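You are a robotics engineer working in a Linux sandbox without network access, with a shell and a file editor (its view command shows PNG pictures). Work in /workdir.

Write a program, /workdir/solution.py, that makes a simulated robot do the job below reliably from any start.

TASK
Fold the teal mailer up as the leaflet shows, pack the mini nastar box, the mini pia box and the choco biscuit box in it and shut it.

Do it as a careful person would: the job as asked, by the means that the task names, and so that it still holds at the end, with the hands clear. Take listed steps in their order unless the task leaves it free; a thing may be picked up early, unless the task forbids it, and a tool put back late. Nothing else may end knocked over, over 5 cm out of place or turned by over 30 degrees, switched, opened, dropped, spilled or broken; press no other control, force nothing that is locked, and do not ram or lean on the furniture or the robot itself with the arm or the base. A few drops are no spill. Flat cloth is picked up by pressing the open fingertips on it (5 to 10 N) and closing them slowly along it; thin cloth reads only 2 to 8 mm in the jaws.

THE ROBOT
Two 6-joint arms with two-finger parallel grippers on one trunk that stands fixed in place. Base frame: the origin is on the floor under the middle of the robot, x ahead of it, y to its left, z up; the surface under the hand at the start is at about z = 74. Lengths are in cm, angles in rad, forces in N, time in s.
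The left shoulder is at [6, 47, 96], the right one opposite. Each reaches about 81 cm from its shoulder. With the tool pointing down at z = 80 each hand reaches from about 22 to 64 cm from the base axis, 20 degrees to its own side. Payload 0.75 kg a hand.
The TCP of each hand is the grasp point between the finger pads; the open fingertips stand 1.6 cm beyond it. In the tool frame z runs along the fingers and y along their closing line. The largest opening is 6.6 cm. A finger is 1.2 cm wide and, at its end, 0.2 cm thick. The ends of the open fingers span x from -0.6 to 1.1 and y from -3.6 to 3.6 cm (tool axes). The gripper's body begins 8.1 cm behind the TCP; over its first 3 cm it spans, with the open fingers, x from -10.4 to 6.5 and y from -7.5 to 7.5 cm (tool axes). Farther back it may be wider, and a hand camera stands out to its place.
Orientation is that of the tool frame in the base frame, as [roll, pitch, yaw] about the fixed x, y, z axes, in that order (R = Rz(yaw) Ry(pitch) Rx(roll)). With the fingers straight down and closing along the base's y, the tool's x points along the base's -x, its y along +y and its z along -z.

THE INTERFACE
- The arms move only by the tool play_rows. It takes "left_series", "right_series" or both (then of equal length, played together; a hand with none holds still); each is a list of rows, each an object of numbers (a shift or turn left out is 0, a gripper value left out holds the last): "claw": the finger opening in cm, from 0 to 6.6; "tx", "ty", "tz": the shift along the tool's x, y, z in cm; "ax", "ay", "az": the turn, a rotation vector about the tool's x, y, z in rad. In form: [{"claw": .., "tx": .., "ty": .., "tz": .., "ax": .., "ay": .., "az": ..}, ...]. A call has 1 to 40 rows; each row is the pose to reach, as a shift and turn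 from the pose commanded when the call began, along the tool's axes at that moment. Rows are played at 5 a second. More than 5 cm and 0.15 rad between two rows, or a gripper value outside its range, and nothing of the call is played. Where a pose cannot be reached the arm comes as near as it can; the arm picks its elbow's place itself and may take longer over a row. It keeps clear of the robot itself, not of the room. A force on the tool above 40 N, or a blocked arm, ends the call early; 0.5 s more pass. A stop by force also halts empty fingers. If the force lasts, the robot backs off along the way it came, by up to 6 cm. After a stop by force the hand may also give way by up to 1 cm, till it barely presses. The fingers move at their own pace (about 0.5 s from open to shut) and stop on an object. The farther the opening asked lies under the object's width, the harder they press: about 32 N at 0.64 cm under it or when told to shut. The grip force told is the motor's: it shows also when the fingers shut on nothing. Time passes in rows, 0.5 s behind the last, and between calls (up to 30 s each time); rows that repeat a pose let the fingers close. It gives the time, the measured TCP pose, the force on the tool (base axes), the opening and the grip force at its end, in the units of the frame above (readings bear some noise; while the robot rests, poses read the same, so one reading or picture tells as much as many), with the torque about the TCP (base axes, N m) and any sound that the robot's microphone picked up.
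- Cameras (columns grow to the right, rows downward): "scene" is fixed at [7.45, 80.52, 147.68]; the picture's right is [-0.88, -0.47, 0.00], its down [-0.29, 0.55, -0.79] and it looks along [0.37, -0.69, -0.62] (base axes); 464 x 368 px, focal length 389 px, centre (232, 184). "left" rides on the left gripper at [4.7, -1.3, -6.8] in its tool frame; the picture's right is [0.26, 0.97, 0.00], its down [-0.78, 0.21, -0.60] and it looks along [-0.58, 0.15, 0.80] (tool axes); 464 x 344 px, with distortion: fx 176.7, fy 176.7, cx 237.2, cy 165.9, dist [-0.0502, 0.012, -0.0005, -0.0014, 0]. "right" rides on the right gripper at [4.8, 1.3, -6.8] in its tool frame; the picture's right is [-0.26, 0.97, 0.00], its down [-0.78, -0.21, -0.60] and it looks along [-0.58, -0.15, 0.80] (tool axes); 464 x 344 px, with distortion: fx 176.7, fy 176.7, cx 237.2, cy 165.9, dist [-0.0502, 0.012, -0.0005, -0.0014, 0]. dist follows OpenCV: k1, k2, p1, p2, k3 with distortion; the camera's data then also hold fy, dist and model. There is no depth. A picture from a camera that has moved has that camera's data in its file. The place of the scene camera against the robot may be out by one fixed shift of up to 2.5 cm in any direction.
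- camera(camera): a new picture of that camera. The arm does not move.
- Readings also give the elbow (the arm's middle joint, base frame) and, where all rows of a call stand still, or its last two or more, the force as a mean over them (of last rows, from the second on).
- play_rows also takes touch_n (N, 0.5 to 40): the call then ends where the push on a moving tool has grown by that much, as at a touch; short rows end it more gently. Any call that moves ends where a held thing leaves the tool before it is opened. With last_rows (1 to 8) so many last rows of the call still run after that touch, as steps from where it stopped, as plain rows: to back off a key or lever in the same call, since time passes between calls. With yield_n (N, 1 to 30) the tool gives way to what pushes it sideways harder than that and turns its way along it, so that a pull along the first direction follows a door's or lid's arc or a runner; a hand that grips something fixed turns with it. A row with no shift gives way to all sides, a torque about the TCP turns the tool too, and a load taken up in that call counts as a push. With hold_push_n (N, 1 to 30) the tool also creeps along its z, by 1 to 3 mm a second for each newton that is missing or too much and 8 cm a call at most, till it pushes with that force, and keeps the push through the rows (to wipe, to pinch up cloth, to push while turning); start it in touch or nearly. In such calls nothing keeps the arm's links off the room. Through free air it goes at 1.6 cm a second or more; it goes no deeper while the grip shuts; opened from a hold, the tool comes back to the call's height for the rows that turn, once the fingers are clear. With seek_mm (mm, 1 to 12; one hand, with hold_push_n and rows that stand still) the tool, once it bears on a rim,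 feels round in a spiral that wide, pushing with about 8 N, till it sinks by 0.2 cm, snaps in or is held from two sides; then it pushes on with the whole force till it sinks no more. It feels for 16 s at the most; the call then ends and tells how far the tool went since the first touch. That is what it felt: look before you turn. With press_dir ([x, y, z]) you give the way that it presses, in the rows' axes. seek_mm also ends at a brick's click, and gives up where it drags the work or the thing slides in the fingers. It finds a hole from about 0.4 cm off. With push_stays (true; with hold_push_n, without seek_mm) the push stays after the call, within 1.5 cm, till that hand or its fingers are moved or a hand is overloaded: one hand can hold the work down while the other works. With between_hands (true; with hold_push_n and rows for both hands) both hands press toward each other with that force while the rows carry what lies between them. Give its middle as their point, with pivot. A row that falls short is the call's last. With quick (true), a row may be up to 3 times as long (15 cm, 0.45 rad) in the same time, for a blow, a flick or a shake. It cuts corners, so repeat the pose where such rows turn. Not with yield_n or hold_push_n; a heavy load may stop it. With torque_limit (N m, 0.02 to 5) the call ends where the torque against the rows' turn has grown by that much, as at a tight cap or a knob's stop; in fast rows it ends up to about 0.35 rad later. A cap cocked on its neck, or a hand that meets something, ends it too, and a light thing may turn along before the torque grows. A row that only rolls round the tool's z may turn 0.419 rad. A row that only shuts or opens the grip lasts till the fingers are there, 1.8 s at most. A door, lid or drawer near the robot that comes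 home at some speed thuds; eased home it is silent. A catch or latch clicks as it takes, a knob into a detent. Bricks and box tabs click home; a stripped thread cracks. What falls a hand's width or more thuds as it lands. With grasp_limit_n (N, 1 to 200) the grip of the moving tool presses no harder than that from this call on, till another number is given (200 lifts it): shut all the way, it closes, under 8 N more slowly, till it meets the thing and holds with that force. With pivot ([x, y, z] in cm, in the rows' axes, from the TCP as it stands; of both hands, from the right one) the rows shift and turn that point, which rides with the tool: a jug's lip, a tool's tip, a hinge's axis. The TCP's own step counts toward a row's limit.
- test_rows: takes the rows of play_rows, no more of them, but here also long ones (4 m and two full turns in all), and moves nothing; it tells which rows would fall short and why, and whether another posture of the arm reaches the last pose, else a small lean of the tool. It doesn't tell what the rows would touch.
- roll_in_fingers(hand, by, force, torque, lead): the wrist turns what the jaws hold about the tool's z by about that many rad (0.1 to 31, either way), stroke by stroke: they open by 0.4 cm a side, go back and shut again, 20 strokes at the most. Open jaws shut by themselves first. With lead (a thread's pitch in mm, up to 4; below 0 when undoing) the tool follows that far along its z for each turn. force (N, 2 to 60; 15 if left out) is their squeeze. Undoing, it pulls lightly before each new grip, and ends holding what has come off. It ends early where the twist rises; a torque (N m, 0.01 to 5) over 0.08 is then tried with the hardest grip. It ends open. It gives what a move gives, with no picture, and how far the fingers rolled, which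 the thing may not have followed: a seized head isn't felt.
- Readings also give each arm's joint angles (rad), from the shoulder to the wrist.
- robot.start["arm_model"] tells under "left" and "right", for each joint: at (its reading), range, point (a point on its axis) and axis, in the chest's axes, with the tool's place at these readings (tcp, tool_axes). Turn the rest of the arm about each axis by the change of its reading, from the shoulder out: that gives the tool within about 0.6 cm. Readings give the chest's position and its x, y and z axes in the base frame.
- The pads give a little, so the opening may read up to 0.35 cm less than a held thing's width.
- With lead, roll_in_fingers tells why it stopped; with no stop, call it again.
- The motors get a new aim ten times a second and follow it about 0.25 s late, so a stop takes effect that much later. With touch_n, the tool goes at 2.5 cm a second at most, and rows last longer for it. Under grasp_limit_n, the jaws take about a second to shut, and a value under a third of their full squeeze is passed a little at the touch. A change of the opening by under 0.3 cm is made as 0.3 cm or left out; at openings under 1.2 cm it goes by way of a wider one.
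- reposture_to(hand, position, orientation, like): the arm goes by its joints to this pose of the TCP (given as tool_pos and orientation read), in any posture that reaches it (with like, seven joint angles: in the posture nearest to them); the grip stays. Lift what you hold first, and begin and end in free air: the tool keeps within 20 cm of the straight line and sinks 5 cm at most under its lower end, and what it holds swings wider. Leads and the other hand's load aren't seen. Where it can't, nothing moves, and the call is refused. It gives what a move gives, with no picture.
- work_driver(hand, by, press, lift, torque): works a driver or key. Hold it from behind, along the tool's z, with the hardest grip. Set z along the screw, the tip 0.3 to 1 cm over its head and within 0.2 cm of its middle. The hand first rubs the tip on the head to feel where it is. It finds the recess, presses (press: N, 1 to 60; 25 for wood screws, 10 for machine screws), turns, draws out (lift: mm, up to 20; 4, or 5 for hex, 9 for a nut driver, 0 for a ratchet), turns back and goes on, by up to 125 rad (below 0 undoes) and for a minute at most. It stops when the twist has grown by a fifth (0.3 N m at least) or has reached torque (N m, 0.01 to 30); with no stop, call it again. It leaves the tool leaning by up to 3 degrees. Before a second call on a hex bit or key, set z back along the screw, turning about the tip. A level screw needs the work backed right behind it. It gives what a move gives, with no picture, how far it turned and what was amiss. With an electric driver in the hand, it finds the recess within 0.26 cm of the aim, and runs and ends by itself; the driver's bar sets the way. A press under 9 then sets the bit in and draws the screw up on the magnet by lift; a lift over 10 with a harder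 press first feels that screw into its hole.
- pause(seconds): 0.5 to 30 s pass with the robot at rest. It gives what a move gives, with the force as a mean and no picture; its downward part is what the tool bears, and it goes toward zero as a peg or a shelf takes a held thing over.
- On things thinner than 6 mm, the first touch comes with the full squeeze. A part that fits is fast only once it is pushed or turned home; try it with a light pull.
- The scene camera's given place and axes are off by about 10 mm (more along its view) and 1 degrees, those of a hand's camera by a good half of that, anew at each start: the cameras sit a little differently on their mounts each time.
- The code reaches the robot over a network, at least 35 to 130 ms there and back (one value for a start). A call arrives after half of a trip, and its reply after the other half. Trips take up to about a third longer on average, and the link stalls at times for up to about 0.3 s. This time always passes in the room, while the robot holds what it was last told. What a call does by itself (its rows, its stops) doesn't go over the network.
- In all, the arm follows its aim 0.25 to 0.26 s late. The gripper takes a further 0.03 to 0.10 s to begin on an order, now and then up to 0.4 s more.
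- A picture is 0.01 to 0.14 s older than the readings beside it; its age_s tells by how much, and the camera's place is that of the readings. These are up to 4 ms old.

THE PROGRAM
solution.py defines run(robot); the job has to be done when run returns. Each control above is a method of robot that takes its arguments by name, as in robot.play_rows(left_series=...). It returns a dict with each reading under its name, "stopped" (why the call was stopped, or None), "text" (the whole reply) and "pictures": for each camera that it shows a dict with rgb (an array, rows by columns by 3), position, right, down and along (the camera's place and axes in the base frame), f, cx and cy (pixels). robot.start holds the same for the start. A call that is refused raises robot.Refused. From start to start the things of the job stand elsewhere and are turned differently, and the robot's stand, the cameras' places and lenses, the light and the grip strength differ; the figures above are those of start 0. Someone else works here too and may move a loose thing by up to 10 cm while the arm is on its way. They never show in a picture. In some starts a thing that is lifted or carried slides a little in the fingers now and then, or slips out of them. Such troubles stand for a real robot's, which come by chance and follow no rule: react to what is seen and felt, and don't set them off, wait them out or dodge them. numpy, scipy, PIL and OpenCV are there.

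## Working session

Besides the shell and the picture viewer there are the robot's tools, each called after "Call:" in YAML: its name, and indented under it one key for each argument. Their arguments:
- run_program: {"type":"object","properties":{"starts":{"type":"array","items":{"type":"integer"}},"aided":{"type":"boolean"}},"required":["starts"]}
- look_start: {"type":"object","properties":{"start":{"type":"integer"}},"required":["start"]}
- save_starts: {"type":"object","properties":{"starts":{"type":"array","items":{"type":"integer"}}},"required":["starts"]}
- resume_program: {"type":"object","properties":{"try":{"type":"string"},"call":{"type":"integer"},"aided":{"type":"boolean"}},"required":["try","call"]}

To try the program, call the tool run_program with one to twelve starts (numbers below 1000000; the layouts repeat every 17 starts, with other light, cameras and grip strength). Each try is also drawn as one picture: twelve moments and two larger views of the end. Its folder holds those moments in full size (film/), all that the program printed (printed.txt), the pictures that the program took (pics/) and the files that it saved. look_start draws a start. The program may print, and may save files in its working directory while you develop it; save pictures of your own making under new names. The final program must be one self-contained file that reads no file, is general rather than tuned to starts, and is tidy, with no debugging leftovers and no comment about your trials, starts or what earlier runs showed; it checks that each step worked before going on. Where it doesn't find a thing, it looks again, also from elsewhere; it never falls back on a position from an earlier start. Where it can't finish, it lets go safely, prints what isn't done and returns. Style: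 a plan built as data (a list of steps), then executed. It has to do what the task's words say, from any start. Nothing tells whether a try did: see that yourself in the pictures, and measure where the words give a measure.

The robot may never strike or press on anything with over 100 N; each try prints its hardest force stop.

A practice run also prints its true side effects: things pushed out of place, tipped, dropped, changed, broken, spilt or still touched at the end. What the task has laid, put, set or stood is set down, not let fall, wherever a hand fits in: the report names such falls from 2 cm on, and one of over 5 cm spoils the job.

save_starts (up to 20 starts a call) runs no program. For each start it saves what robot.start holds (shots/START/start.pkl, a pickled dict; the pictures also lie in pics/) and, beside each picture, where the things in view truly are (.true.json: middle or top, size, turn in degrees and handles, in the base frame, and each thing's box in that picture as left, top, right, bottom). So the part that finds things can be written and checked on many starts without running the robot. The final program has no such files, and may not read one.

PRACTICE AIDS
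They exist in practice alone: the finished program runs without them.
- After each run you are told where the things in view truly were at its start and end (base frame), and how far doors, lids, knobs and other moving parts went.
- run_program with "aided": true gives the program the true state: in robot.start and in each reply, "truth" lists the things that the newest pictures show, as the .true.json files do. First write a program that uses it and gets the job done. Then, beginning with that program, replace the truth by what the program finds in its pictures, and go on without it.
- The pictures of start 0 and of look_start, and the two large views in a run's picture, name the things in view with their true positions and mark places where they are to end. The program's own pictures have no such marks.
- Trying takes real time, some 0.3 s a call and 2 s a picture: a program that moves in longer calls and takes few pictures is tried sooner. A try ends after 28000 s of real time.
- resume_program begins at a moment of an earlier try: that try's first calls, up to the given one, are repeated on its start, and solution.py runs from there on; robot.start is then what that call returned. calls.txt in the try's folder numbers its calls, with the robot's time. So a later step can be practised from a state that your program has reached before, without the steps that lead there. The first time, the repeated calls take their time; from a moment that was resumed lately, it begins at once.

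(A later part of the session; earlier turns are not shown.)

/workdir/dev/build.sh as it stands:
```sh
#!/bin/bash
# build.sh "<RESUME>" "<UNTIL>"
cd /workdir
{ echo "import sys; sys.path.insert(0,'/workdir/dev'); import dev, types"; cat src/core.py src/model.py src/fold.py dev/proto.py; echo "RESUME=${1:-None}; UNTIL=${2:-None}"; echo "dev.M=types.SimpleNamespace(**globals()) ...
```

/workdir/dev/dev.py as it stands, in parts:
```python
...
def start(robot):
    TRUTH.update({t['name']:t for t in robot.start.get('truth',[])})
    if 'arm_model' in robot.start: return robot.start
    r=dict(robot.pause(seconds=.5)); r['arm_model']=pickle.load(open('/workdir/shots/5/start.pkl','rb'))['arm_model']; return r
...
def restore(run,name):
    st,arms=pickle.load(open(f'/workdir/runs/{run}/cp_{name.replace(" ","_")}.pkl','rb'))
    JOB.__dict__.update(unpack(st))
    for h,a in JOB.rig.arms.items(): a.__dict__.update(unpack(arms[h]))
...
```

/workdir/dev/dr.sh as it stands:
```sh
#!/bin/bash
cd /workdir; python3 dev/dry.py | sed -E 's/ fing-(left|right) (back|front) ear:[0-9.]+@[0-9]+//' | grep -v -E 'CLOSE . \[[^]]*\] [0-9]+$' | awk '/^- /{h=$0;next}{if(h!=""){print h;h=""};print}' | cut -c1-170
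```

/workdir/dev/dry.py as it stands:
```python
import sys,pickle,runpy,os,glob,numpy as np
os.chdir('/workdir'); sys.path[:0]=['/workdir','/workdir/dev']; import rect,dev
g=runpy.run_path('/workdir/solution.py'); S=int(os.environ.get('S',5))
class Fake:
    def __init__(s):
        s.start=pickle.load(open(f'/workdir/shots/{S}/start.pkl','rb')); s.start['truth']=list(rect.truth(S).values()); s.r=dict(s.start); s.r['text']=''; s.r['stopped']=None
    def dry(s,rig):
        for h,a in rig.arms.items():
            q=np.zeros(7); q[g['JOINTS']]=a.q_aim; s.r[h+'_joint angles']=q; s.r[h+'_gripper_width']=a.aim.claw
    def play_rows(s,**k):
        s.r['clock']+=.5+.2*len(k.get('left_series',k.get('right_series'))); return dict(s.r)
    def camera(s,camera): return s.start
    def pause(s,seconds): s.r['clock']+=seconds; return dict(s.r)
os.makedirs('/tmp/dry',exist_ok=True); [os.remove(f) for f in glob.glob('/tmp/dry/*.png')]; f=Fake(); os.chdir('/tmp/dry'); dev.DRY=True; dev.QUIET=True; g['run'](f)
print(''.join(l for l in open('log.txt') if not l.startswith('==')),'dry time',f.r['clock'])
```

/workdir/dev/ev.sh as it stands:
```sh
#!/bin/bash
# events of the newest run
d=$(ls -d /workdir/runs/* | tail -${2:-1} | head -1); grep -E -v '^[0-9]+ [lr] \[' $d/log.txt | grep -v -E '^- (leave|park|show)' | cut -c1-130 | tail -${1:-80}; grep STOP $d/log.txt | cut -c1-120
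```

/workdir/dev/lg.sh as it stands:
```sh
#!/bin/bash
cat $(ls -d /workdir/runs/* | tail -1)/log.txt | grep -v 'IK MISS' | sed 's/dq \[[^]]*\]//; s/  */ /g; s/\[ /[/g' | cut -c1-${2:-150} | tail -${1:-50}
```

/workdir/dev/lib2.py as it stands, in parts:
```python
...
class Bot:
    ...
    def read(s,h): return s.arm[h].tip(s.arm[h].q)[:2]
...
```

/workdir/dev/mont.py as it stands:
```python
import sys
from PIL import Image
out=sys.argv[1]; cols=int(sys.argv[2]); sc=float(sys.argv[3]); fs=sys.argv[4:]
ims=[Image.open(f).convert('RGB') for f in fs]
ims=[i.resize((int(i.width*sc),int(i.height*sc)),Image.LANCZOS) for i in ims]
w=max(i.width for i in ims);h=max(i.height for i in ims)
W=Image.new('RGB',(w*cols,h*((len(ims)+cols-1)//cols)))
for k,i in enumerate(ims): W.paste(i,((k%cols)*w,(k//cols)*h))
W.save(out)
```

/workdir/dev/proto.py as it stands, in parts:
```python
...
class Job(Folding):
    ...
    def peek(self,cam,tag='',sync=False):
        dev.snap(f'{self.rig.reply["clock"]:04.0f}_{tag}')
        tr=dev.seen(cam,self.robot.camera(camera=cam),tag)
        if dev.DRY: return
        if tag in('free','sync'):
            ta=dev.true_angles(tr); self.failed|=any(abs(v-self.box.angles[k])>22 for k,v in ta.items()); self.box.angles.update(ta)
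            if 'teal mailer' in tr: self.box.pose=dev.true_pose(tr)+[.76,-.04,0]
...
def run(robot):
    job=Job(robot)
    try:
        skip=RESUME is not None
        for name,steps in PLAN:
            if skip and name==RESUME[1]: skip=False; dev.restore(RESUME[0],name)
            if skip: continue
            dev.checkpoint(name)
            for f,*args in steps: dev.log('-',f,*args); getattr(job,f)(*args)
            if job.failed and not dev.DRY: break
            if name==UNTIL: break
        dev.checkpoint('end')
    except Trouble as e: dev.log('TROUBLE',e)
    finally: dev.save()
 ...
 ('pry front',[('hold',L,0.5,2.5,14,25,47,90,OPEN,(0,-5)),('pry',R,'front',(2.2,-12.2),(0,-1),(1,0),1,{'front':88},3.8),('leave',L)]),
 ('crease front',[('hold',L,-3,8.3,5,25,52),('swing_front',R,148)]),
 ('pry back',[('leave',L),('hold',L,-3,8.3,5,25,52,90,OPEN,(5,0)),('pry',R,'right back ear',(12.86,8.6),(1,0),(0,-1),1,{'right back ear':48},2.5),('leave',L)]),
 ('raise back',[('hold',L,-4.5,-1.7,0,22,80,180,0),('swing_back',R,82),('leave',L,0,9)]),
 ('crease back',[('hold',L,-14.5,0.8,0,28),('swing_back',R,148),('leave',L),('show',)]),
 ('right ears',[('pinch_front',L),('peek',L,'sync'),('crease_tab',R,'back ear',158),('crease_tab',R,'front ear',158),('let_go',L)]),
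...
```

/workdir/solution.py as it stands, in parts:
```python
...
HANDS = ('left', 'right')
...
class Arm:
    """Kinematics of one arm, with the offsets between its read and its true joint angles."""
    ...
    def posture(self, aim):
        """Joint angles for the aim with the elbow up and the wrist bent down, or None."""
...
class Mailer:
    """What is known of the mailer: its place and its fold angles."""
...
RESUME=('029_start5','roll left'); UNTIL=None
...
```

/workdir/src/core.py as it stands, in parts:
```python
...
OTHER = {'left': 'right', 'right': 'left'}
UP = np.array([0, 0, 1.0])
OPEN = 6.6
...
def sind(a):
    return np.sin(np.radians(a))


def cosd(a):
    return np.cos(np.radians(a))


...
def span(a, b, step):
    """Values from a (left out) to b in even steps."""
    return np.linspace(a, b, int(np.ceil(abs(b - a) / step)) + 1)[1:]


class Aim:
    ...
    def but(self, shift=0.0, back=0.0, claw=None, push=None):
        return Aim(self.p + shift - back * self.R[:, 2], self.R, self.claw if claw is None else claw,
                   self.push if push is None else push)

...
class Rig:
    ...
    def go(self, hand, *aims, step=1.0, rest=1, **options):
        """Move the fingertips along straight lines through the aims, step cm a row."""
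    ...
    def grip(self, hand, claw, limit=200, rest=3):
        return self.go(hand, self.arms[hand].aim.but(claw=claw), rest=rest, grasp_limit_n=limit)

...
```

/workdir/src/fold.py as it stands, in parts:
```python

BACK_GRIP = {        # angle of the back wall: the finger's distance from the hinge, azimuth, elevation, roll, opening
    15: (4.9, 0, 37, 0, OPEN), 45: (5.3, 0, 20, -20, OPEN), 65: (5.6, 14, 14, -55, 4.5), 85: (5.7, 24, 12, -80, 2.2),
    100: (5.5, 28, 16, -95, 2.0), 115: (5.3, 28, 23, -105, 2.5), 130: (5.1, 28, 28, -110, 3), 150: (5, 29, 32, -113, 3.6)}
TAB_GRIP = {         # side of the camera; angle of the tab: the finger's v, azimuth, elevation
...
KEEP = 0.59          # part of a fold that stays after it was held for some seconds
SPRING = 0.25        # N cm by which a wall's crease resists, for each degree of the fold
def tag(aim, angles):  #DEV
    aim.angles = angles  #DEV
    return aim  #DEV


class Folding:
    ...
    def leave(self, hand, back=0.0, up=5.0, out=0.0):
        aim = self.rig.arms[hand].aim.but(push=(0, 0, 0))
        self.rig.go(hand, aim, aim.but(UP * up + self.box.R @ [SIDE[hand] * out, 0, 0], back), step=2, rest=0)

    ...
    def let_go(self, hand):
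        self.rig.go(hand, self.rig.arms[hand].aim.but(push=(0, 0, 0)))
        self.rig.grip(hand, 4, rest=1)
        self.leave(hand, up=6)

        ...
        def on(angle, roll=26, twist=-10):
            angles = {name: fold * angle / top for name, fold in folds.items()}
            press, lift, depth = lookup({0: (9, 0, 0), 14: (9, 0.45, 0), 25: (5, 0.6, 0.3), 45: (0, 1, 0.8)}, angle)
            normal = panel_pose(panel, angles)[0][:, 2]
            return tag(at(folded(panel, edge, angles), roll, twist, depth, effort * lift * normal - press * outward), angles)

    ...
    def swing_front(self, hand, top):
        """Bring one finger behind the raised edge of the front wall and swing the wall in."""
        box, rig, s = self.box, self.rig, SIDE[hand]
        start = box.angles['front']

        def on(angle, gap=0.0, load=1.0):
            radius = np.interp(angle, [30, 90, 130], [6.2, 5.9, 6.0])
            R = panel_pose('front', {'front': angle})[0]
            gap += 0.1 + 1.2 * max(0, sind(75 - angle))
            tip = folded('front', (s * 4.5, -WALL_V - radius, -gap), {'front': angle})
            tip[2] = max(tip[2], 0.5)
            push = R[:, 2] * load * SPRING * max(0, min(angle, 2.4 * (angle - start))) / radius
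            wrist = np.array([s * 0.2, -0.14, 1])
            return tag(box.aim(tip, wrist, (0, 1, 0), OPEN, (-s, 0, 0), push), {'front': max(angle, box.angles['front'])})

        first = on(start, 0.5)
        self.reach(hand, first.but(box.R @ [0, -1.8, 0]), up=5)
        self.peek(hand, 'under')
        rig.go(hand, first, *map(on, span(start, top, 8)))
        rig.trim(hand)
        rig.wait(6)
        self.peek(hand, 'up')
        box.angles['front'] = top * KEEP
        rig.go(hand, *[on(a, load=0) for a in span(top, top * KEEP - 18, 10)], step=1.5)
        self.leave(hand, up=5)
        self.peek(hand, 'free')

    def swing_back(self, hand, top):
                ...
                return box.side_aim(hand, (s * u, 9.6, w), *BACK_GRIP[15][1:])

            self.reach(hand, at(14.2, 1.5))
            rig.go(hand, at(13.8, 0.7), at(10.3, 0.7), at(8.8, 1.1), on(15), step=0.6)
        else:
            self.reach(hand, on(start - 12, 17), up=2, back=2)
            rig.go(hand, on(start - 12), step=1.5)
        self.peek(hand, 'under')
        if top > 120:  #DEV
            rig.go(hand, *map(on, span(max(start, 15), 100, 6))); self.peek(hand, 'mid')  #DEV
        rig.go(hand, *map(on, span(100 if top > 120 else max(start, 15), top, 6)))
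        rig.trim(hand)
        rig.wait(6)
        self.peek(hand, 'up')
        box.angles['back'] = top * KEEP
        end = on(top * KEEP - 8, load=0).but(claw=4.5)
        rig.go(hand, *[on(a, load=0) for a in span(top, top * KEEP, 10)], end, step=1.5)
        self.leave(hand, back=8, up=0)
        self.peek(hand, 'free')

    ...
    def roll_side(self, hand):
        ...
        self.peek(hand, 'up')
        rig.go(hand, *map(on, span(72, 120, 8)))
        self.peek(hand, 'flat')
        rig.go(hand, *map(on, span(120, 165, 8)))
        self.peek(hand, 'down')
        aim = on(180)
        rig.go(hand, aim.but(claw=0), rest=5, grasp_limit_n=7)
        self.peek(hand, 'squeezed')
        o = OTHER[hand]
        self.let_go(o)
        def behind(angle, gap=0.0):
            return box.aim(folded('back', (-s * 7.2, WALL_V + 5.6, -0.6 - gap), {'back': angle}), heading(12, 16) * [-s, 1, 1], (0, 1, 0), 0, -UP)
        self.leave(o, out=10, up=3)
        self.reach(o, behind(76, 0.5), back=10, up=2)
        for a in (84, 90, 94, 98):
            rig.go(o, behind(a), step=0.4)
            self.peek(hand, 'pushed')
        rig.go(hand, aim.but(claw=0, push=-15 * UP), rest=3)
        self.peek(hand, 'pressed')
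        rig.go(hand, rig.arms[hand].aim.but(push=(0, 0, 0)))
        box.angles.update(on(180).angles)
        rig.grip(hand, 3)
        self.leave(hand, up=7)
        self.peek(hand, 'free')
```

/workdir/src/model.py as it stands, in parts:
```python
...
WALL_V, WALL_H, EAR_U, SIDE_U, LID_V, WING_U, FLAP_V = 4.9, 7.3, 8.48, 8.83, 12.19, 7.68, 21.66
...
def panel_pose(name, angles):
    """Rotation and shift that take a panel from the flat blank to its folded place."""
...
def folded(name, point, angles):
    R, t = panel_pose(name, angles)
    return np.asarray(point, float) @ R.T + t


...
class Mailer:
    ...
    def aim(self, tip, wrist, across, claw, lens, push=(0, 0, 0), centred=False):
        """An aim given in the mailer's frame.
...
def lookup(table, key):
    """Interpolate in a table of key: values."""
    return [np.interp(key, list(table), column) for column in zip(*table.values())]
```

View /workdir/leaf.png

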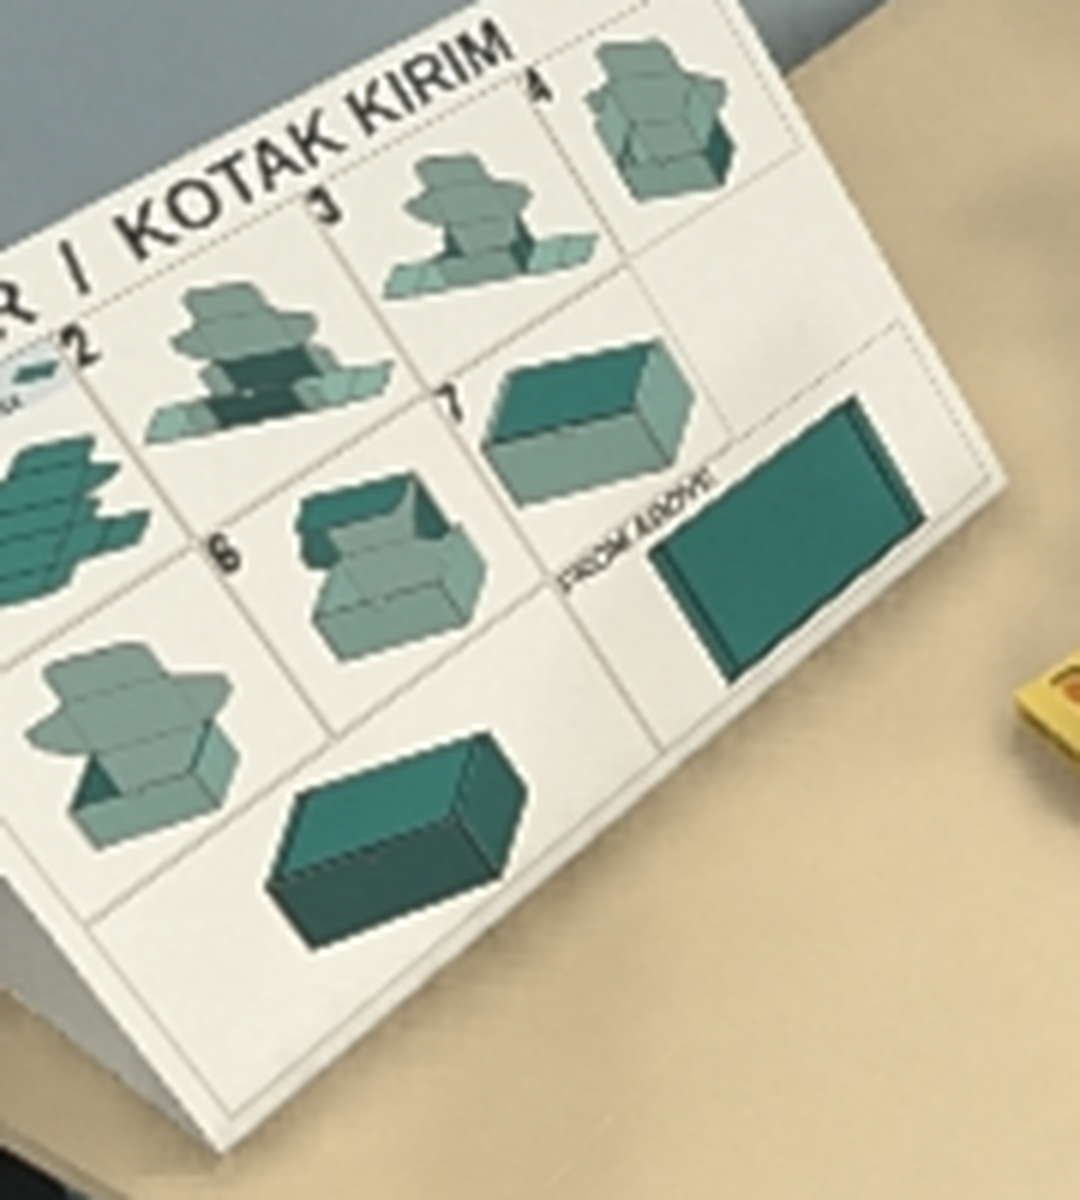

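```bash
cd /workdir; grep '^==' runs/027_start5/log.txt; head -5 runs/027_start5/calls.txt; cat > dev/cn.sh <<'E'
#!/bin/bash
# call numbers of the checkpoints of a run
d=$(ls -d /workdir/runs/* | grep "/${1:-}" | tail -1)
python3 - "$d" <<'P'
import sys,re
d=sys.argv[1]; calls=[]
for l in open(d+'/calls.txt'):
    m=re.match(r'\s*(\d+)\D+?([\d.]+) s',l)
    if m: calls.append((int(m[1]),float(m[2]),l))
out=[]
for l in open(d+'/log.txt'):
    if l.startswith('=='):
        n,t=l[3:].rsplit(' at ',1); c=[k for k,s,_ in calls if abs(s-float(t))<.11]
        if c:
            k=c[0]
            while any(a==k+1 and 'camera' in b for a,_,b in calls): k+=1
            out.append(f'{n}:{k}')
print(d.split('/')[-1],' | '.join(out))
P
E
chmod +x dev/cn.sh; sed -n 88,96p runs/027_start5/calls.txt | cut -c1-100; dev/cn.sh 027
```

```text
== pry front at 61.1
== crease front at 97.2
== pry back at 130.6
== raise back at 165.1
== crease back at 216.3
== right ears at 267.4
== end at 323.4
1 4.6 s play_rows
2 6.2 s play_rows
3 7.2 s play_rows
4 8.2 s play_rows
5 9.4 s play_rows
88 208.2 s camera
89 211.4 s play_rows
90 213.0 s play_rows
91 213.1 s camera
92 216.3 s play_rows
93 225.0 s play_rows
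94 230.4 s play_rows
95 232.4 s play_rows
96 236.2 s play_rows
027_start5 pry front:32 | crease front:45 | pry back:60 | raise back:74 | crease back:92 | right ears:113 | end:136
```

```bash
cd /workdir; python3 - <<'E'
import re
s=open('src/fold.py').read()
a=s.index("        def on(angle, gap=0.0, load=1.0):\n            radius = np.interp(angle, [30, 90, 130]"); b=s.index("        first = on(start, 0.5)")
s=s[:a]+'''        def on(angle, gap=0.0, load=1.0):
            radius, lean, claw = lookup(FRONT_GRIP, angle)
            R = panel_pose('front', {'front': angle})[0]
            gap += 0.1 + 1.2 * max(0, sind(75 - angle))
            tip = folded('front', (s * 3, -WALL_V - radius, -gap), {'front': angle})
            tip[2] = max(tip[2], 0.5)
            push = R[:, 2] * load * SPRING * max(0, min(angle, 2.4 * (angle - start))) / radius
            wrist = np.array([s * 0.2, -sind(lean), cosd(lean)])
            push[2] = min(push[2], 0)
            return tag(box.aim(tip, wrist, (0, 1, 0), claw, (-s, 0, 0), push), {'front': max(angle, box.angles['front'])})

'''+s[b:]
s=s.replace("BACK_GRIP = {  ","""FRONT_GRIP = {       # angle of the front wall: the finger's distance from the hinge, lean, opening
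    50: (6.2, 8, 3), 75: (5.1, 8, 3), 90: (4.9, 12, 3), 130: (5.9, 24, 3), 160: (6, 30, 3)}
BACK_GRIP = {  """)
s=s.replace("150: (5, 29, 32, -113, 3.6)}","150: (5, 29, 32, -113, 3.6), 162: (5.2, 29, 32, -113, 3.2)}")
s=s.replace("""        if top > 120:  #DEV
            rig.go(hand, *map(on, span(max(start, 15), 100, 6))); self.peek(hand, 'mid')  #DEV
        rig.go(hand, *map(on, span(100 if top > 120 else max(start, 15), top, 6)))""","        rig.go(hand, *map(on, span(max(start, 15), top, 6)))")
a=s.index("        o = OTHER[hand]\n        self.let_go(o)"); b=s.index("        rig.go(hand, aim.but(claw=0, push=-15 * UP), rest=3)")
s=s[:a]+s[b:]
s=s.replace("        rig.grip(hand, 3)\n        self.leave(hand, up=7)","        rig.grip(hand, OPEN)\n        self.leave(hand, up=7)")
open('src/fold.py','w').write(s)
p=open('dev/proto.py').read()
p=p.replace(""" ('crease front',[('hold',L,-3,8.3,5,25,52),('swing_front',R,148)]),
 ('pry back',[('leave',L),""",""" ('crease front',[""")
p=p.replace("""('swing_back',R,148),('leave',L),('show',)]),""","""('swing_back',R,157),('show',)]),
 ('front',[('swing_front',R,157),('leave',L),('show',)]),""")
open('dev/proto.py','w').write(p)
E
dev/build.sh "('027_start5','crease front')" "'front'"; dev/dr.sh
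```

```text
- swing_back right 157
   CLOSE r [ 8.3 -0.9  1.8] 32 other-left wing:0.7@24 j6:0.8@30 table:0.6@30 body-right top:0.9@30 body-right inner:0.5@30
   CLOSE r [7.6 4.7 6. ] 14 table:0.8@0 j6:0.8@0 body-right inner:0.7@0 other-left wing:0.8@6
- swing_front right 157
   CLOSE r [  3.  -10.    9.4] 41 fing-right wing:0.8@10 body-right wing:0.1@22
TROUBLE the right hand cannot reach [40. -3. 77.]
 dry time 127.6
```

```bash
cd /workdir; cat dev/opt.py; cat > dev/q.py <<'E'
import sys,runpy,pickle,numpy as np,os
os.chdir('/workdir'); sys.path[:0]=['/workdir','/workdir/dev']; import dev,shape
g=runpy.run_path('/workdir/solution.py'); globals().update({k:v for k,v in g.items() if not k.startswith('__')})
st=pickle.load(open('shots/5/start.pkl','rb')); ARM={h:Arm(st['arm_model'][h],st['chest position']) for h in HANDS}
E
python3 - <<'E'
exec(open('/workdir/dev/q.py').read())
box=Mailer(37.5,0,-90)
for lens in (-1,1):
  for tu in (.2,.45):
    print('lens',lens,tu)
    for a in (50,90,130,158):
        r,lean,claw=lookup(FRONT_GRIP,a); tip=folded('front',(3,-4.9-r,-.1),{'front':a})
        q=ARM['right'].posture(box.aim(tip,(tu,-sind(lean),cosd(lean)),(0,1,0),claw,(lens,0,0)))
        print(a,q)
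E
```

```text
"""dev only: search tool orientations with clearance"""
import sys,pickle,numpy as np,cv2,itertools
sys.path.insert(0,'/workdir/dev'); import shape
exec(open('/workdir/src/core.py').read()+open('/workdir/src/model.py').read())
from scipy.ndimage import distance_transform_edt
st=pickle.load(open('/workdir/shots/5/start.pkl','rb'))
ARMS={h:Arm(st['arm_model'][h],st['chest position']) for h in HANDS}
DM={}
for n,(_,_,_,o) in PANELS.items():
    im=np.ones((700,700),np.uint8); cv2.fillPoly(im,[np.int32((np.array(o)+35)*10)],0); DM[n]=(distance_transform_edt(im)/10).astype(np.float32)
def poses(angles): return {n:panel_pose(n,angles) for n in PANELS}
def dist(C,n,T):
    P=(C-T[1])@T[0]; i=np.clip(((P[:,:2]+35)*10).astype(int),0,699); return np.hypot(DM[n][i[:,1],i[:,0]],np.maximum(np.abs(P[:,2]-.15)-.15,0))
BOX=Mailer(37,0,-90); NF=len(shape.FING)
def orient(s,az,el,roll):
    """wrist direction, across direction: roll 0 = other finger above; roll>0 = other finger toward +v"""
    w=heading(az,el); up=heading(az+180,90-el); side=heading(az+90,0)
    return w*[s,1,1],(up*cosd(roll)+side*sind(roll))*[s,1,1],(side*cosd(roll)-up*sind(roll))*[s,1,1]
def clear(aim,T,touch=(),detail=False,box=BOX,extra=None):
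    C=shape.cloud(aim.p,aim.R,aim.claw); L=box.local(C); g={'stand':shape.standgap(C)-.7,'table':L[2*NF:,2].min()}
    far=np.r_[np.tile(shape.FING[:,2]<-2.5,2),np.ones(len(C)-2*NF,bool)]
    for n in PANELS:
        d=dist(L,n,T[n])
        g[n]=d[2*NF:].min() if n in touch or (abs(T[n][0][2,2]-1)<1e-6 and abs(T[n][1][2])<1e-6) else d.min()
    if extra is not None: g['other']=extra.query(C[::3],distance_upper_bound=6)[0].min()-.5
    k=min(g,key=g.get); return (g[k],k) if not detail else {k:round(float(v),1) for k,v in g.items() if v<2}
def q6(h,aim):
    q=ARMS[h].posture(aim); return None if q is None else q.round(1)
lens -1 0.2
50 [ 1.08  0.56  1.68 -0.04  0.67  2.7 ]
90 [ 1.03  0.58  1.62 -0.12  0.67  2.71]
130 [ 1.04  0.6   1.64 -0.48  0.56  3.02]
158 [ 1.04  0.66  1.65 -0.74  0.49 -3.01]
lens -1 0.45
50 [1.02 0.49 1.87 0.3  0.36 2.36]
90 [0.97 0.52 1.8  0.22 0.36 2.4 ]
130 [ 0.97  0.55  1.82 -0.36  0.21  2.97]
158 [ 0.97  0.62  1.82 -1.13  0.15 -2.55]
lens 1 0.2
50 [ 1.09  0.57  1.64 -0.05  0.69 -0.43]
90 [ 1.04  0.6   1.58 -0.12  0.69 -0.42]
130 [ 1.05  0.62  1.6  -0.47  0.58 -0.13]
158 [ 1.05  0.68  1.61 -0.71  0.52  0.11]
lens 1 0.45
50 [ 1.03  0.5   1.84  0.27  0.39 -0.74]
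90 [ 0.98  0.53  1.77  0.19  0.38 -0.71]
130 [ 0.98  0.55  1.79 -0.35  0.24 -0.18]
158 [ 0.98  0.62  1.79 -1.01  0.17  0.48]
```

```bash
cd /workdir; sed -i "s/wrist = np.array(\[s \* 0.2, -sind(lean), cosd(lean)\])/wrist = np.array([s * 0.12, -sind(lean), cosd(lean)])/; s/claw, (-s, 0, 0), push), {'front'/claw, (s, 0, 0), push), {'front'/; s/150: (5, 29, 32, -113, 3.6), 162: (5.2, 29, 32, -113, 3.2)/150: (5, 29, 33, -113, 3.6), 162: (5.2, 29, 37, -113, 3.2)/" src/fold.py; sed -i "s/('front',\[('swing_front'/('front',[('park',R),('swing_front'/" dev/proto.py; dev/build.sh "('027_start5','crease front')" "'front'"; dev/dr.sh
```

```text
- swing_back right 157
   CLOSE r [ 8.3 -0.9  1.8] 32 other-left wing:0.7@24 j6:0.9@28
   CLOSE r [7.6 4.7 6. ] 14 j6:0.9@2 other-left wing:0.8@6
- swing_front right 157
   CLOSE r [3.1 1.8 3.4] 18 body-lid:0.2@16 body-flap:0.7@14
   CLOSE r [ 3.  -5.   5.2] 12 body-lid:0.2@0 body-flap:0.7@2
- show
 dry time 140.6
```

```bash
cd /workdir; sed -i "s/130: (5.9, 24, 3), 160: (6, 30, 3)}/130: (5.7, 28, 2.5), 160: (5.7, 36, 2)}/" src/fold.py; dev/build.sh "('027_start5','crease front')" "'left ears'"; dev/dr.sh
```

```text
- swing_back right 157
   CLOSE r [ 8.3 -0.9  1.8] 32 other-left wing:0.7@24 j6:0.9@28
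   CLOSE r [7.6 4.7 6. ] 14 j6:0.9@2 other-left wing:0.8@6
- pinch_front left
   CLOSE l [-3.5 -4.7 11.1] 5 fing-left wing:0.7@0 hands:-0.8@4
   CLOSE l [-3.5 -4.7  5.1] 5 hands:-0.5@0
   CLOSE l [-3.5 -4.7  5.1] 4 fing-front:0.9@0
   CLOSE l [-3.5 -4.7  5.1] 7 fing-front:0.9@0
- crease_tab right back ear 158
   CLOSE r [17.7  5.1  7. ] 17 body-lid:0.4@4 body-flap:0.8@4 body-right wing:0.1@8
   CLOSE r [5.8 3.8 3.3] 14 body-right wing:1.0@6 j6:0.4@12 body-right outer:0.9@12 body-right top:0.9@10 table:1.0@12 body-right front ear:0.1@12 fing-right wing:0.8@12
   CLOSE r [5.6 4.1 3.2] 4 table:0.9@0 j6:0.5@0 fing-back:0.8@0 body-right front ear:0.3@0 body-right wing:0.8@0 body-right outer:0.8@0
   CLOSE r [9.7 3.7 1.9] 9 table:1.0@0 j6:0.4@2 body-right front ear:0.5@0 body-right wing:0.6@0 fing-right wing:0.9@0 body-right outer:0.9@0 body-right top:0.9@2 body-ri
   CLOSE r [15.4  2.9  6.9] 5 body-right wing:0.9@0
- crease_tab right front ear 158
   CLOSE r [ 5.5 -3.9  3.2] 17 body-right wing:0.2@10
   CLOSE r [ 5.5 -4.1  3.2] 4 body-right wing:0.8@0
   CLOSE r [ 9.5 -3.7  3.1] 9 body-right wing:0.3@4
   CLOSE r [13.5 -3.7  9.9] 5 body-right wing:0.5@0
- let_go left
   CLOSE l [-3.5 -4.7  5.1] 7 fing-front:0.9@0
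- pinch_front right
   CLOSE r [ 3.5 -4.7  5.1] 4 fing-front:0.9@0
   CLOSE r [ 3.5 -4.7  5.1] 7 fing-front:0.9@0
- crease_tab left back ear 158
   CLOSE l [-5.8  3.8  3.3] 17 body-left wing:0.7@8 j6:0.5@14 body-left inner:1.0@12 body-left front ear:0.1@16 fing-left wing:0.8@14 body-left outer:0.9@16 table:1.0@16
   CLOSE l [-5.6  4.1  3.2] 4 table:0.9@0 j6:0.6@0 fing-back:0.8@0 body-left front ear:0.3@0 body-left wing:0.7@0 body-left outer:0.8@0
   CLOSE l [-9.7  3.7  1.9] 9 table:1.0@0 j6:0.5@2 body-left front ear:0.5@0 body-left wing:0.6@0 fing-left wing:0.9@0 body-left outer:0.9@0 body-left top:0.9@2
   CLOSE l [-15.4   2.9   6.9] 5 body-left wing:0.7@0
- crease_tab left front ear 158
   CLOSE l [-5.5 -3.9  3.2] 17 body-left wing:0.2@10
   CLOSE l [-5.5 -4.1  3.2] 4 body-left wing:0.8@0
   CLOSE l [-9.5 -3.7  3.1] 9 body-left wing:0.3@4
   CLOSE l [-13.5  -3.7   9.9] 5 body-left wing:0.4@0
- show
 dry time 246.6000000000002
```

Call:
resume_program:
  try: "027_start5"
  call: 45
  aided: true

```text
start 5: the program ran to its end; ended at 226 s after 49 calls; force stops 0; side effects: post box left side is still touched; picture: runs/033_start5/film.png
truly, at the start (base frame, cm): teal mailer middle [34.9, 5.8, 74.1], turned -82.0 degrees; mini nastar box middle [22.4, 25.3, 74.8], turned 104.0 degrees; teal mailer inside top [35.2, 5.9, 74.3], turned -82.0 degrees; mini pia box middle [34.4, -26.7, 74.8], turned 109.0 degrees; choco biscuit box middle [61.8, -10.9, 74.8], turned -160.0 degrees; teal mailer left back ear middle [41.6, 17.5, 74.1], turned to 0.0 degrees (shut 90.0, open 0.0); teal mailer left outer wall middle [33.1, 18.2, 74.1], turned to -0.0 degrees (shut 90.0, open 0.0); teal mailer left wall top middle [32.5, 22.1, 74.1],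 turned to 0.0 degrees (shut 90.0, open 0.0); teal mailer back wall middle [43.3, 7.0, 74.1], turned to -0.0 degrees (shut 90.0, open 0.0); teal mailer left inner wall middle [32.0, 26.0, 74.1], turned to 0.0 degrees (shut 90.0, open 0.0); teal mailer left lid wing middle [50.0, 18.4, 74.1], turned to 0.0 degrees (shut 90.0, open 0.0); teal mailer left front ear middle [25.0, 15.1, 74.1], turned to -0.0 degrees (shut 90.0, open 0.0); teal mailer right wall top middle [37.2, -10.5, 74.1], turned to 0.0 degrees (shut 90.0, open 0.0); teal mailer right inner wall middle [37.8, -14.4, 74.1], turned to 0.0 degrees (shut 90.0, open 0.0); teal mailer right outer wall middle [36.6, -6.6, 74.1], turned to -0.0 degrees (shut 90.0, open 0.0); teal mailer right front ear middle [28.1, -5.9, 74.1], turned to -0.0 degrees (shut 90.0, open 0.0)
truly, at the end (base frame, cm): teal mailer middle [37.1, -0.2, 74.2], turned -88.0 degrees; mini nastar box middle [22.4, 25.3, 74.8], turned 104.0 degrees; teal mailer inside top [37.5, -0.2, 74.3], turned -88.0 degrees; mini pia box middle [28.9, -42.5, 74.8], turned 90.0 degrees; choco biscuit box middle [53.1, -35.9, 74.8], turned -160.0 degrees; teal mailer left wall top middle [36.6, 16.2, 74.1], turned to 0.8 degrees (shut 90.0, open 0.0); teal mailer left outer wall middle [36.8, 12.3, 74.1], turned to -0.0 degrees (shut 90.0, open 0.0); teal mailer left inner wall middle [36.5, 20.1, 74.2], turned to -0.0 degrees (shut 90.0, open 0.0); teal mailer left back ear middle [42.5, 10.4, 77.6], turned to -21.3 degrees (shut 90.0, open 0.0); teal mailer right back ear middle [43.1, -10.6, 77.6], turned to -21.3 degrees (shut 90.0, open 0.0); teal mailer right lid wing middle [42.3, -10.5, 86.1], turned to 0.1 degrees (shut 90.0, open 0.0);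 teal mailer left front ear middle [29.7, 10.2, 76.9], turned to 0.0 degrees (shut 90.0, open 0.0); teal mailer right wall top middle [37.6, -16.7, 74.2], turned to 0.0 degrees (shut 90.0, open 0.0); teal mailer right outer wall middle [37.5, -12.7, 74.2], turned to 0.1 degrees (shut 90.0, open 0.0); teal mailer left lid wing middle [41.7, 10.3, 86.1], turned to 0.1 degrees (shut 90.0, open 0.0); teal mailer right inner wall middle [37.7, -20.6, 74.2], turned to 0.0 degrees (shut 90.0, open 0.0)
truly, parts that move: teal mailer left back ear turns from 90 (shut) to 0 (open) degrees: 0 at the start, -45.3 to 0 on the way, -21.3 at the end; teal mailer left outer wall turns from 90 (shut) to 0 (open) degrees: -0 at the start, -0.1 to 0.3 on the way, -0 at the end; teal mailer left wall top turns from 90 (shut) to 0 (open) degrees: 0 at the start, 0 to 0.8 on the way, 0.8 at the end; teal mailer back wall turns from 90 (shut) to 0 (open) degrees: -0 at the start, -0 to 153.2 on the way, 90.3 at the end; teal mailer left inner wall turns from 90 (shut) to 0 (open) degrees: 0 at the start, 0 to 0 on the way, -0 at the end; teal mailer left lid wing turns from 90 (shut) to 0 (open) degrees: 0 at the start, 0 to 0.1 on the way, 0.1 at the end; teal mailer left front ear turns from 90 (shut) to 0 (open) degrees: -0 at the start, -0 to -0 on the way, 0 at the end; teal mailer right wall top turns from 90 (shut) to 0 (open) degrees: 0 at the start, 0 to 0 on the way, 0 at the end
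```

```bash
cd /workdir; dev/ev.sh; dev/cn.sh
```

```text
== crease front at 97.2
- hold left -3 8.3 5 25 52 90 6.6 (5, 0)
- pry right right back ear (12.86, 8.6) (1, 0) (0, -1) 1 {'right back ear': 48} 2.5
  see r pried rbe=28 [ 37.3  -0.1 -87.8] 
  see r free rbe=12 [ 37.3  -0.1 -87.8] 
== raise back at 128.3
- hold left -4.5 -1.7 0 22 80 180 0
- swing_back right 82
  see r under back=3 front=51 rbe=32 [ 37.4  -0.1 -87. ] 
  see r up back=86 front=51 rbe=14 [ 37.3  -0.1 -87.7] 
  see r free back=43 front=51 rbe=14 [ 37.3  -0.1 -87.8] 
== crease back at 179.7
- hold left -14.5 0.8 0 28
- swing_back right 157
  see r under back=43 lid=-1 rbe=14 [ 37.3  -0.2 -87.8] 
  see r up back=153 lbe=-45 rbe=-45 [ 37.2  -0.2 -88.2] 
  see r free lbe=-21 rbe=-21 [ 37.1  -0.2 -88.2] 
  see s sync lbe=-21 rbe=-21 [ 37.1  -0.2 -88.2] 
== end at 226.2
033_start5 crease front:45 | raise back:58 | crease back:76 | end:94
```

```bash
cd /workdir; python3 - <<'E'
s=open('src/fold.py').read()
s=s.replace("        box.angles['back'] = top * KEEP\n","        box.angles['back'] = top * KEEP\n        if top > 120:\n            box.angles.update({h + ' back ear': -18 for h in HANDS})\n")
s=s.replace("        box.angles['front'] = top * KEEP\n","        box.angles['front'] = top * KEEP\n        if top > 120:\n            box.angles.update({h + ' front ear': -18 for h in HANDS})\n")
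open('src/fold.py','w').write(s)
p=open('dev/proto.py').read()
p=p.replace("('swing_front',R,157),('leave',L),('show',)]","('swing_front',R,156),('park',R),('leave',L),('show',)]")
p=p.replace("skip=False; dev.restore(RESUME[0],name)","skip=False; dev.restore(RESUME[0],RESUME[2] if len(RESUME)>2 else name); job.failed=False")
open('dev/proto.py','w').write(p)
E
dev/build.sh "('033_start5','front','end')" "'roll left'"; dev/dr.sh | grep -v -E 'fing-front|wing' | head -30
```

```text
- pinch_front left
- crease_tab right back ear 158
- crease_tab right front ear 158
- let_go left
- pinch_front right
- crease_tab left back ear 158
- crease_tab left front ear 158
- raise_side left
   CLOSE l [-13.1  -3.9   7. ] 11 fing-left inner:0.8@10
   CLOSE l [-7.6 -5.3  8.2] 10 fing-left inner:0.8@4
   CLOSE l [-17.6  -5.3   6.4] 8 fing-left inner:0.7@0
- roll_side left
   CLOSE l [-6.  -1.   8.8] 17 fing-left inner:0.7@12 body-flap:0.5@16
- show
 dry time 199.5
```

Call:
resume_program:
  try: "033_start5"
  call: 94
  aided: true

```text
start 5: the program ran to its end; ended at 454 s after 113 calls; force stops 0; side effects: post box front is still touched; picture: runs/034_start5/film.png
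truly, at the start (base frame, cm): teal mailer middle [34.9, 5.8, 74.1], turned -82.0 degrees; mini nastar box middle [22.4, 25.3, 74.8], turned 104.0 degrees; teal mailer inside top [35.2, 5.9, 74.3], turned -82.0 degrees; mini pia box middle [34.4, -26.7, 74.8], turned 109.0 degrees; choco biscuit box middle [61.8, -10.9, 74.8], turned -160.0 degrees; teal mailer left back ear middle [41.6, 17.5, 74.1], turned to 0.0 degrees (shut 90.0, open 0.0); teal mailer left outer wall middle [33.1, 18.2, 74.1], turned to -0.0 degrees (shut 90.0, open 0.0); teal mailer left wall top middle [32.5, 22.1, 74.1], turned to 0.0 degrees (shut 90.0, open 0.0); teal mailer back wall middle [43.3, 7.0, 74.1], turned to -0.0 degrees (shut 90.0, open 0.0); teal mailer left inner wall middle [32.0, 26.0, 74.1], turned to 0.0 degrees (shut 90.0, open 0.0); teal mailer left lid wing middle [50.0, 18.4, 74.1], turned to 0.0 degrees (shut 90.0, open 0.0); teal mailer left front ear middle [25.0, 15.1, 74.1], turned to -0.0 degrees (shut 90.0, open 0.0); teal mailer right wall top middle [37.2, -10.5, 74.1], turned to 0.0 degrees (shut 90.0, open 0.0); teal mailer right inner wall middle [37.8, -14.4, 74.1], turned to 0.0 degrees (shut 90.0, open 0.0); teal mailer right outer wall middle [36.6, -6.6, 74.1], turned to -0.0 degrees (shut 90.0, open 0.0); teal mailer right front ear middle [28.1, -5.9, 74.1], turned to -0.0 degrees (shut 90.0, open 0.0)
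truly, at the end (base frame, cm): teal mailer middle [38.4, -0.3, 74.2], turned -88.0 degrees; mini nastar box middle [22.4, 25.3, 74.8], turned 104.0 degrees; teal mailer inside top [38.8, -0.3, 74.3], turned -88.0 degrees; mini pia box middle [28.9, -42.5, 74.8], turned 90.0 degrees; choco biscuit box middle [53.1, -35.9, 74.8], turned -160.0 degrees; teal mailer left inner wall middle [38.0, 10.0, 82.5], turned to 41.6 degrees (shut 90.0, open 0.0); teal mailer right front ear middle [35.8, -8.6, 77.7], turned to 96.3 degrees (shut 90.0, open 0.0); teal mailer front wall middle [33.4, -0.5, 77.8], turned to 88.1 degrees (shut 90.0, open 0.0); teal mailer left wall top middle [37.9, 13.0, 80.2], turned to 53.2 degrees (shut 90.0, open 0.0); teal mailer left lid wing middle [44.3, 10.3, 86.0], turned to 0.1 degrees (shut 90.0, open 0.0); teal mailer left outer wall middle [38.0, 10.8, 77.0], turned to 51.3 degrees (shut 90.0, open 0.0); teal mailer left back ear middle [41.3, 8.4, 77.9], turned to 87.6 degrees (shut 90.0, open 0.0); teal mailer right back ear middle [41.9, -8.4, 77.9], turned to 96.0 degrees (shut 90.0, open 0.0); teal mailer right outer wall middle [38.8, -12.8, 74.2], turned to 0.1 degrees (shut 90.0, open 0.0); teal mailer back wall middle [43.7, -0.1, 77.8], turned to 83.0 degrees (shut 90.0, open 0.0); teal mailer lid middle [44.7, -0.1, 86.1], turned to 0.4 degrees (shut 90.0, open 0.0)
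truly, parts that move: teal mailer left back ear turns from 90 (shut) to 0 (open) degrees: 0 at the start, -45.3 to 164.9 on the way, 87.6 at the end; teal mailer left outer wall turns from 90 (shut) to 0 (open) degrees: -0 at the start, -0.1 to 90.5 on the way, 51.3 at the end; teal mailer left wall top turns from 90 (shut) to 0 (open) degrees: 0 at the start, 0 to 91.4 on the way, 53.2 at the end; teal mailer back wall turns from 90 (shut) to 0 (open) degrees: -0 at the start, -0 to 153.2 on the way, 83 at the end; teal mailer left inner wall turns from 90 (shut) to 0 (open) degrees: 0 at the start, 0 to 73.3 on the way, 41.6 at the end; teal mailer left lid wing turns from 90 (shut) to 0 (open) degrees: 0 at the start, 0 to 0.1 on the way, 0.1 at the end; teal mailer left front ear turns from 90 (shut) to 0 (open) degrees: -0 at the start, -71.5 to 160.5 on the way, 94.6 at the end; teal mailer right wall top turns from 90 (shut) to 0 (open) degrees: 0 at the start, 0 to 0 on the way, 0 at the end
```

```bash
cd /workdir; dev/ev.sh; dev/cn.sh
```

```text
== front at 226.4
- swing_front right 156
  see r under back=90 front=46 lbe=-21 [ 37.1  -0.2 -88.2] 
  see r up back=90 front=161 lbe=-21 lfe=-72 rbe=-21 rfe=-72 [ 37.5  -0.2 -87.1] 
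  see r free back=90 front=92 lbe=-21 lfe=-38 rfe=-38 [ 37.5  -0.1 -87.2] 
  see s sync back=89 front=92 lbe=-21 lfe=-38 [ 37.5  -0.1 -87.6] 
== right ears at 258.1
- pinch_front left
- peek left sync
  see l sync back=89 front=89 lbe=-21 lfe=-38 rfe=-38 [ 37.5  -0.2 -88. ] 
- crease_tab right back ear 158
  see r in back=81 front=89 lbe=-21 lfe=-38 rbe=133 rfe=-38 [ 37.5  -0.1 -87.6] 
  see r down back=95 front=90 lbe=-21 lfe=-38 rbe=163 rfe=-38 rw=3 [ 37.5  -0.1 -87.8] 
  see r free back=86 front=90 lbe=-21 lfe=-38 rbe=96 rfe=-38 rw=1 [ 37.5  -0.1 -87.8] 
- crease_tab right front ear 158
  see r in back=86 front=87 lbe=-21 lfe=-38 rbe=96 rfe=150 [ 38.2   0.4 -84.8] 
  see r down back=85 front=88 lbe=-21 lfe=-38 rbe=96 rfe=164 rw=1 [ 38.    0.3 -86.1] 
  see r free back=85 front=88 lbe=-21 lfe=-38 rbe=96 rfe=96 rw=1 [ 38.    0.3 -86.1] 
- let_go left
== left ears at 318.1
- pinch_front right
- crease_tab left back ear 158
  see l in back=78 front=88 lbe=135 lfe=-38 rbe=96 rfe=96 [ 37.9   0.2 -86.7] 
  see l down back=89 front=88 lbe=165 lfe=-38 rbe=96 rfe=96 [ 37.9   0.2 -86.2] 
  see l free back=83 front=88 lbe=97 lfe=-38 rbe=96 rfe=96 [ 37.9   0.2 -86.2] 
- crease_tab left front ear 158
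  see l in back=83 front=87 lbe=97 lfe=143 rbe=96 rfe=96 [ 38.3  -0.1 -88.2] 
  see l down back=83 front=88 lbe=97 lfe=160 rbe=96 rfe=96 [ 38.2  -0.1 -87.3] 
  see l free back=83 front=88 lbe=97 lfe=94 rbe=96 rfe=96 [ 38.2  -0.1 -87.3] 
  see s sync back=83 front=88 lbe=97 lfe=94 rbe=96 rfe=96 [ 38.2  -0.1 -87.3] 
== pry left at 378.3
- pry left left inner (-23.92, -2) (-1, 0) (0, -1) 1 {'left top': 14, 'left inner': 46} 2.2
  see l pried back=83 front=88 lbe=97 lfe=94 li=37 lo=6 lt=17 rbe=96 rfe=96 [ 38.2  -0.2 -87.3] 
  see l free back=83 front=88 lfe=94 li=18 lt=5 rbe=96 rfe=96 rw=1 [ 38.2  -0.2 -87.4] 
== raise left at 402.1
- raise_side left
  see l under back=83 front=88 lbe=97 lfe=94 li=19 lo=32 lt=7 rbe=96 rfe=96 [ 38.2  -0.2 -87.2] 
  see l up back=83 front=88 lbe=97 lfe=94 li=18 lo=90 lt=4 rbe=96 rfe=96 [ 38.4  -0.3 -88.2] 
  see l free back=83 front=88 lfe=94 li=18 lt=4 rbe=96 rfe=96 rw=1 [ 38.4  -0.3 -88.1] 
== roll left at 429.7
- roll_side left
  see l up back=83 front=88 lbe=97 li=41 lo=90 lt=33 rbe=96 rfe=96 [ 38.4  -0.3 -88. ] 
  see l flat back=83 front=88 lbe=97 li=47 lo=90 lt=73 rbe=96 rfe=96 [ 38.4  -0.3 -88. ] 
  see l down back=83 front=88 lbe=94 li=73 lo=90 lt=90 rbe=96 rfe=96 [ 38.4  -0.3 -88.1] 
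  see l squeezed back=83 front=88 lbe=93 li=73 lo=90 lt=91 rbe=96 rfe=96 [ 38.4  -0.3 -88. ] 
  see l pressed back=83 front=88 lbe=91 li=73 lo=90 lt=91 rbe=96 rfe=96 [ 38.4  -0.3 -88. ] 
  see l free back=83 front=88 lbe=88 li=42 lo=51 lt=53 rbe=96 rfe=96 [ 38.4  -0.3 -88. ] 
  see s sync back=83 front=88 lbe=88 li=42 lo=51 lt=53 rbe=96 rfe=96 [ 38.4  -0.3 -88. ] 
== end at 453.4
034_start5 front:94 | right ears:110 | left ears:140 | pry left:167 | raise left:176 | roll left:190 | end:207
```

```bash
cd /workdir; dev/lg.sh 20; ls runs/034_start5/pics | grep png | tail -8
```

```text
- roll_side left
434 l [-22.0 -1.0 11.8] e 0.04 0.02 0.13 F -1 -1 -4 w 6.59 
436 l [-22.0 -1.0 8.8] e 0.04 -0.10 -0.05 F -0 1 3 w 6.59 
440 l [-6.0 -1.0 8.8] e -0.44 0.28 -0.30 F -7 -3 3 w 6.59 
 see l up back=83 front=88 lbe=97 li=41 lo=90 lt=33 rbe=96 rfe=96 [38.4 -0.3 -88. ] 
442 l [-6.3 -1.0 4.7] e -0.16 0.37 0.05 F -7 -3 3 w 5.53 
 see l flat back=83 front=88 lbe=97 li=47 lo=90 lt=73 rbe=96 rfe=96 [38.4 -0.3 -88. ] 
444 l [-7.9 -1.0 3.2] e 0.09 0.44 0.60 F -11 -6 9 w 2.0 
 see l down back=83 front=88 lbe=94 li=73 lo=90 lt=90 rbe=96 rfe=96 [38.4 -0.3 -88.1] 
446 l [-8.5 -1.0 2.9] e 0.61 0.47 0.88 F -5 -3 9 w 2.0 
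 see l squeezed back=83 front=88 lbe=93 li=73 lo=90 lt=91 rbe=96 rfe=96 [38.4 -0.3 -88. ] 
448 l [-8.5 -1.0 2.9] e 0.60 0.42 0.37 F 2 1 19 w 2.12 
 see l pressed back=83 front=88 lbe=91 li=73 lo=90 lt=91 rbe=96 rfe=96 [38.4 -0.3 -88. ] 
450 l [-8.5 -1.0 2.9] e 0.54 0.43 0.35 F 1 -0 5 w 2.09 
452 l [-8.5 -1.0 2.9] e 0.42 0.34 0.24 F 1 0 3 w 6.59 
453 l [-8.5 -1.0 9.9] e -0.16 -0.07 -0.46 F -0 -0 -5 w 6.57 
 see l free back=83 front=88 lbe=88 li=42 lo=51 lt=53 rbe=96 rfe=96 [38.4 -0.3 -88. ] 
- show
 see s sync back=83 front=88 lbe=88 li=42 lo=51 lt=53 rbe=96 rfe=96 [38.4 -0.3 -88. ] 
== end at 453.4
231_left.png
235_left.png
237_left.png
240_left.png
242_left.png
244_left.png
248_left.png
249_scene.png
```

```bash
cd /workdir; cd runs/034_start5/pics; python3 /workdir/dev/mont.py /workdir/m.png 2 1.2 237_left.png 242_left.png
```

```text
(no output)
```

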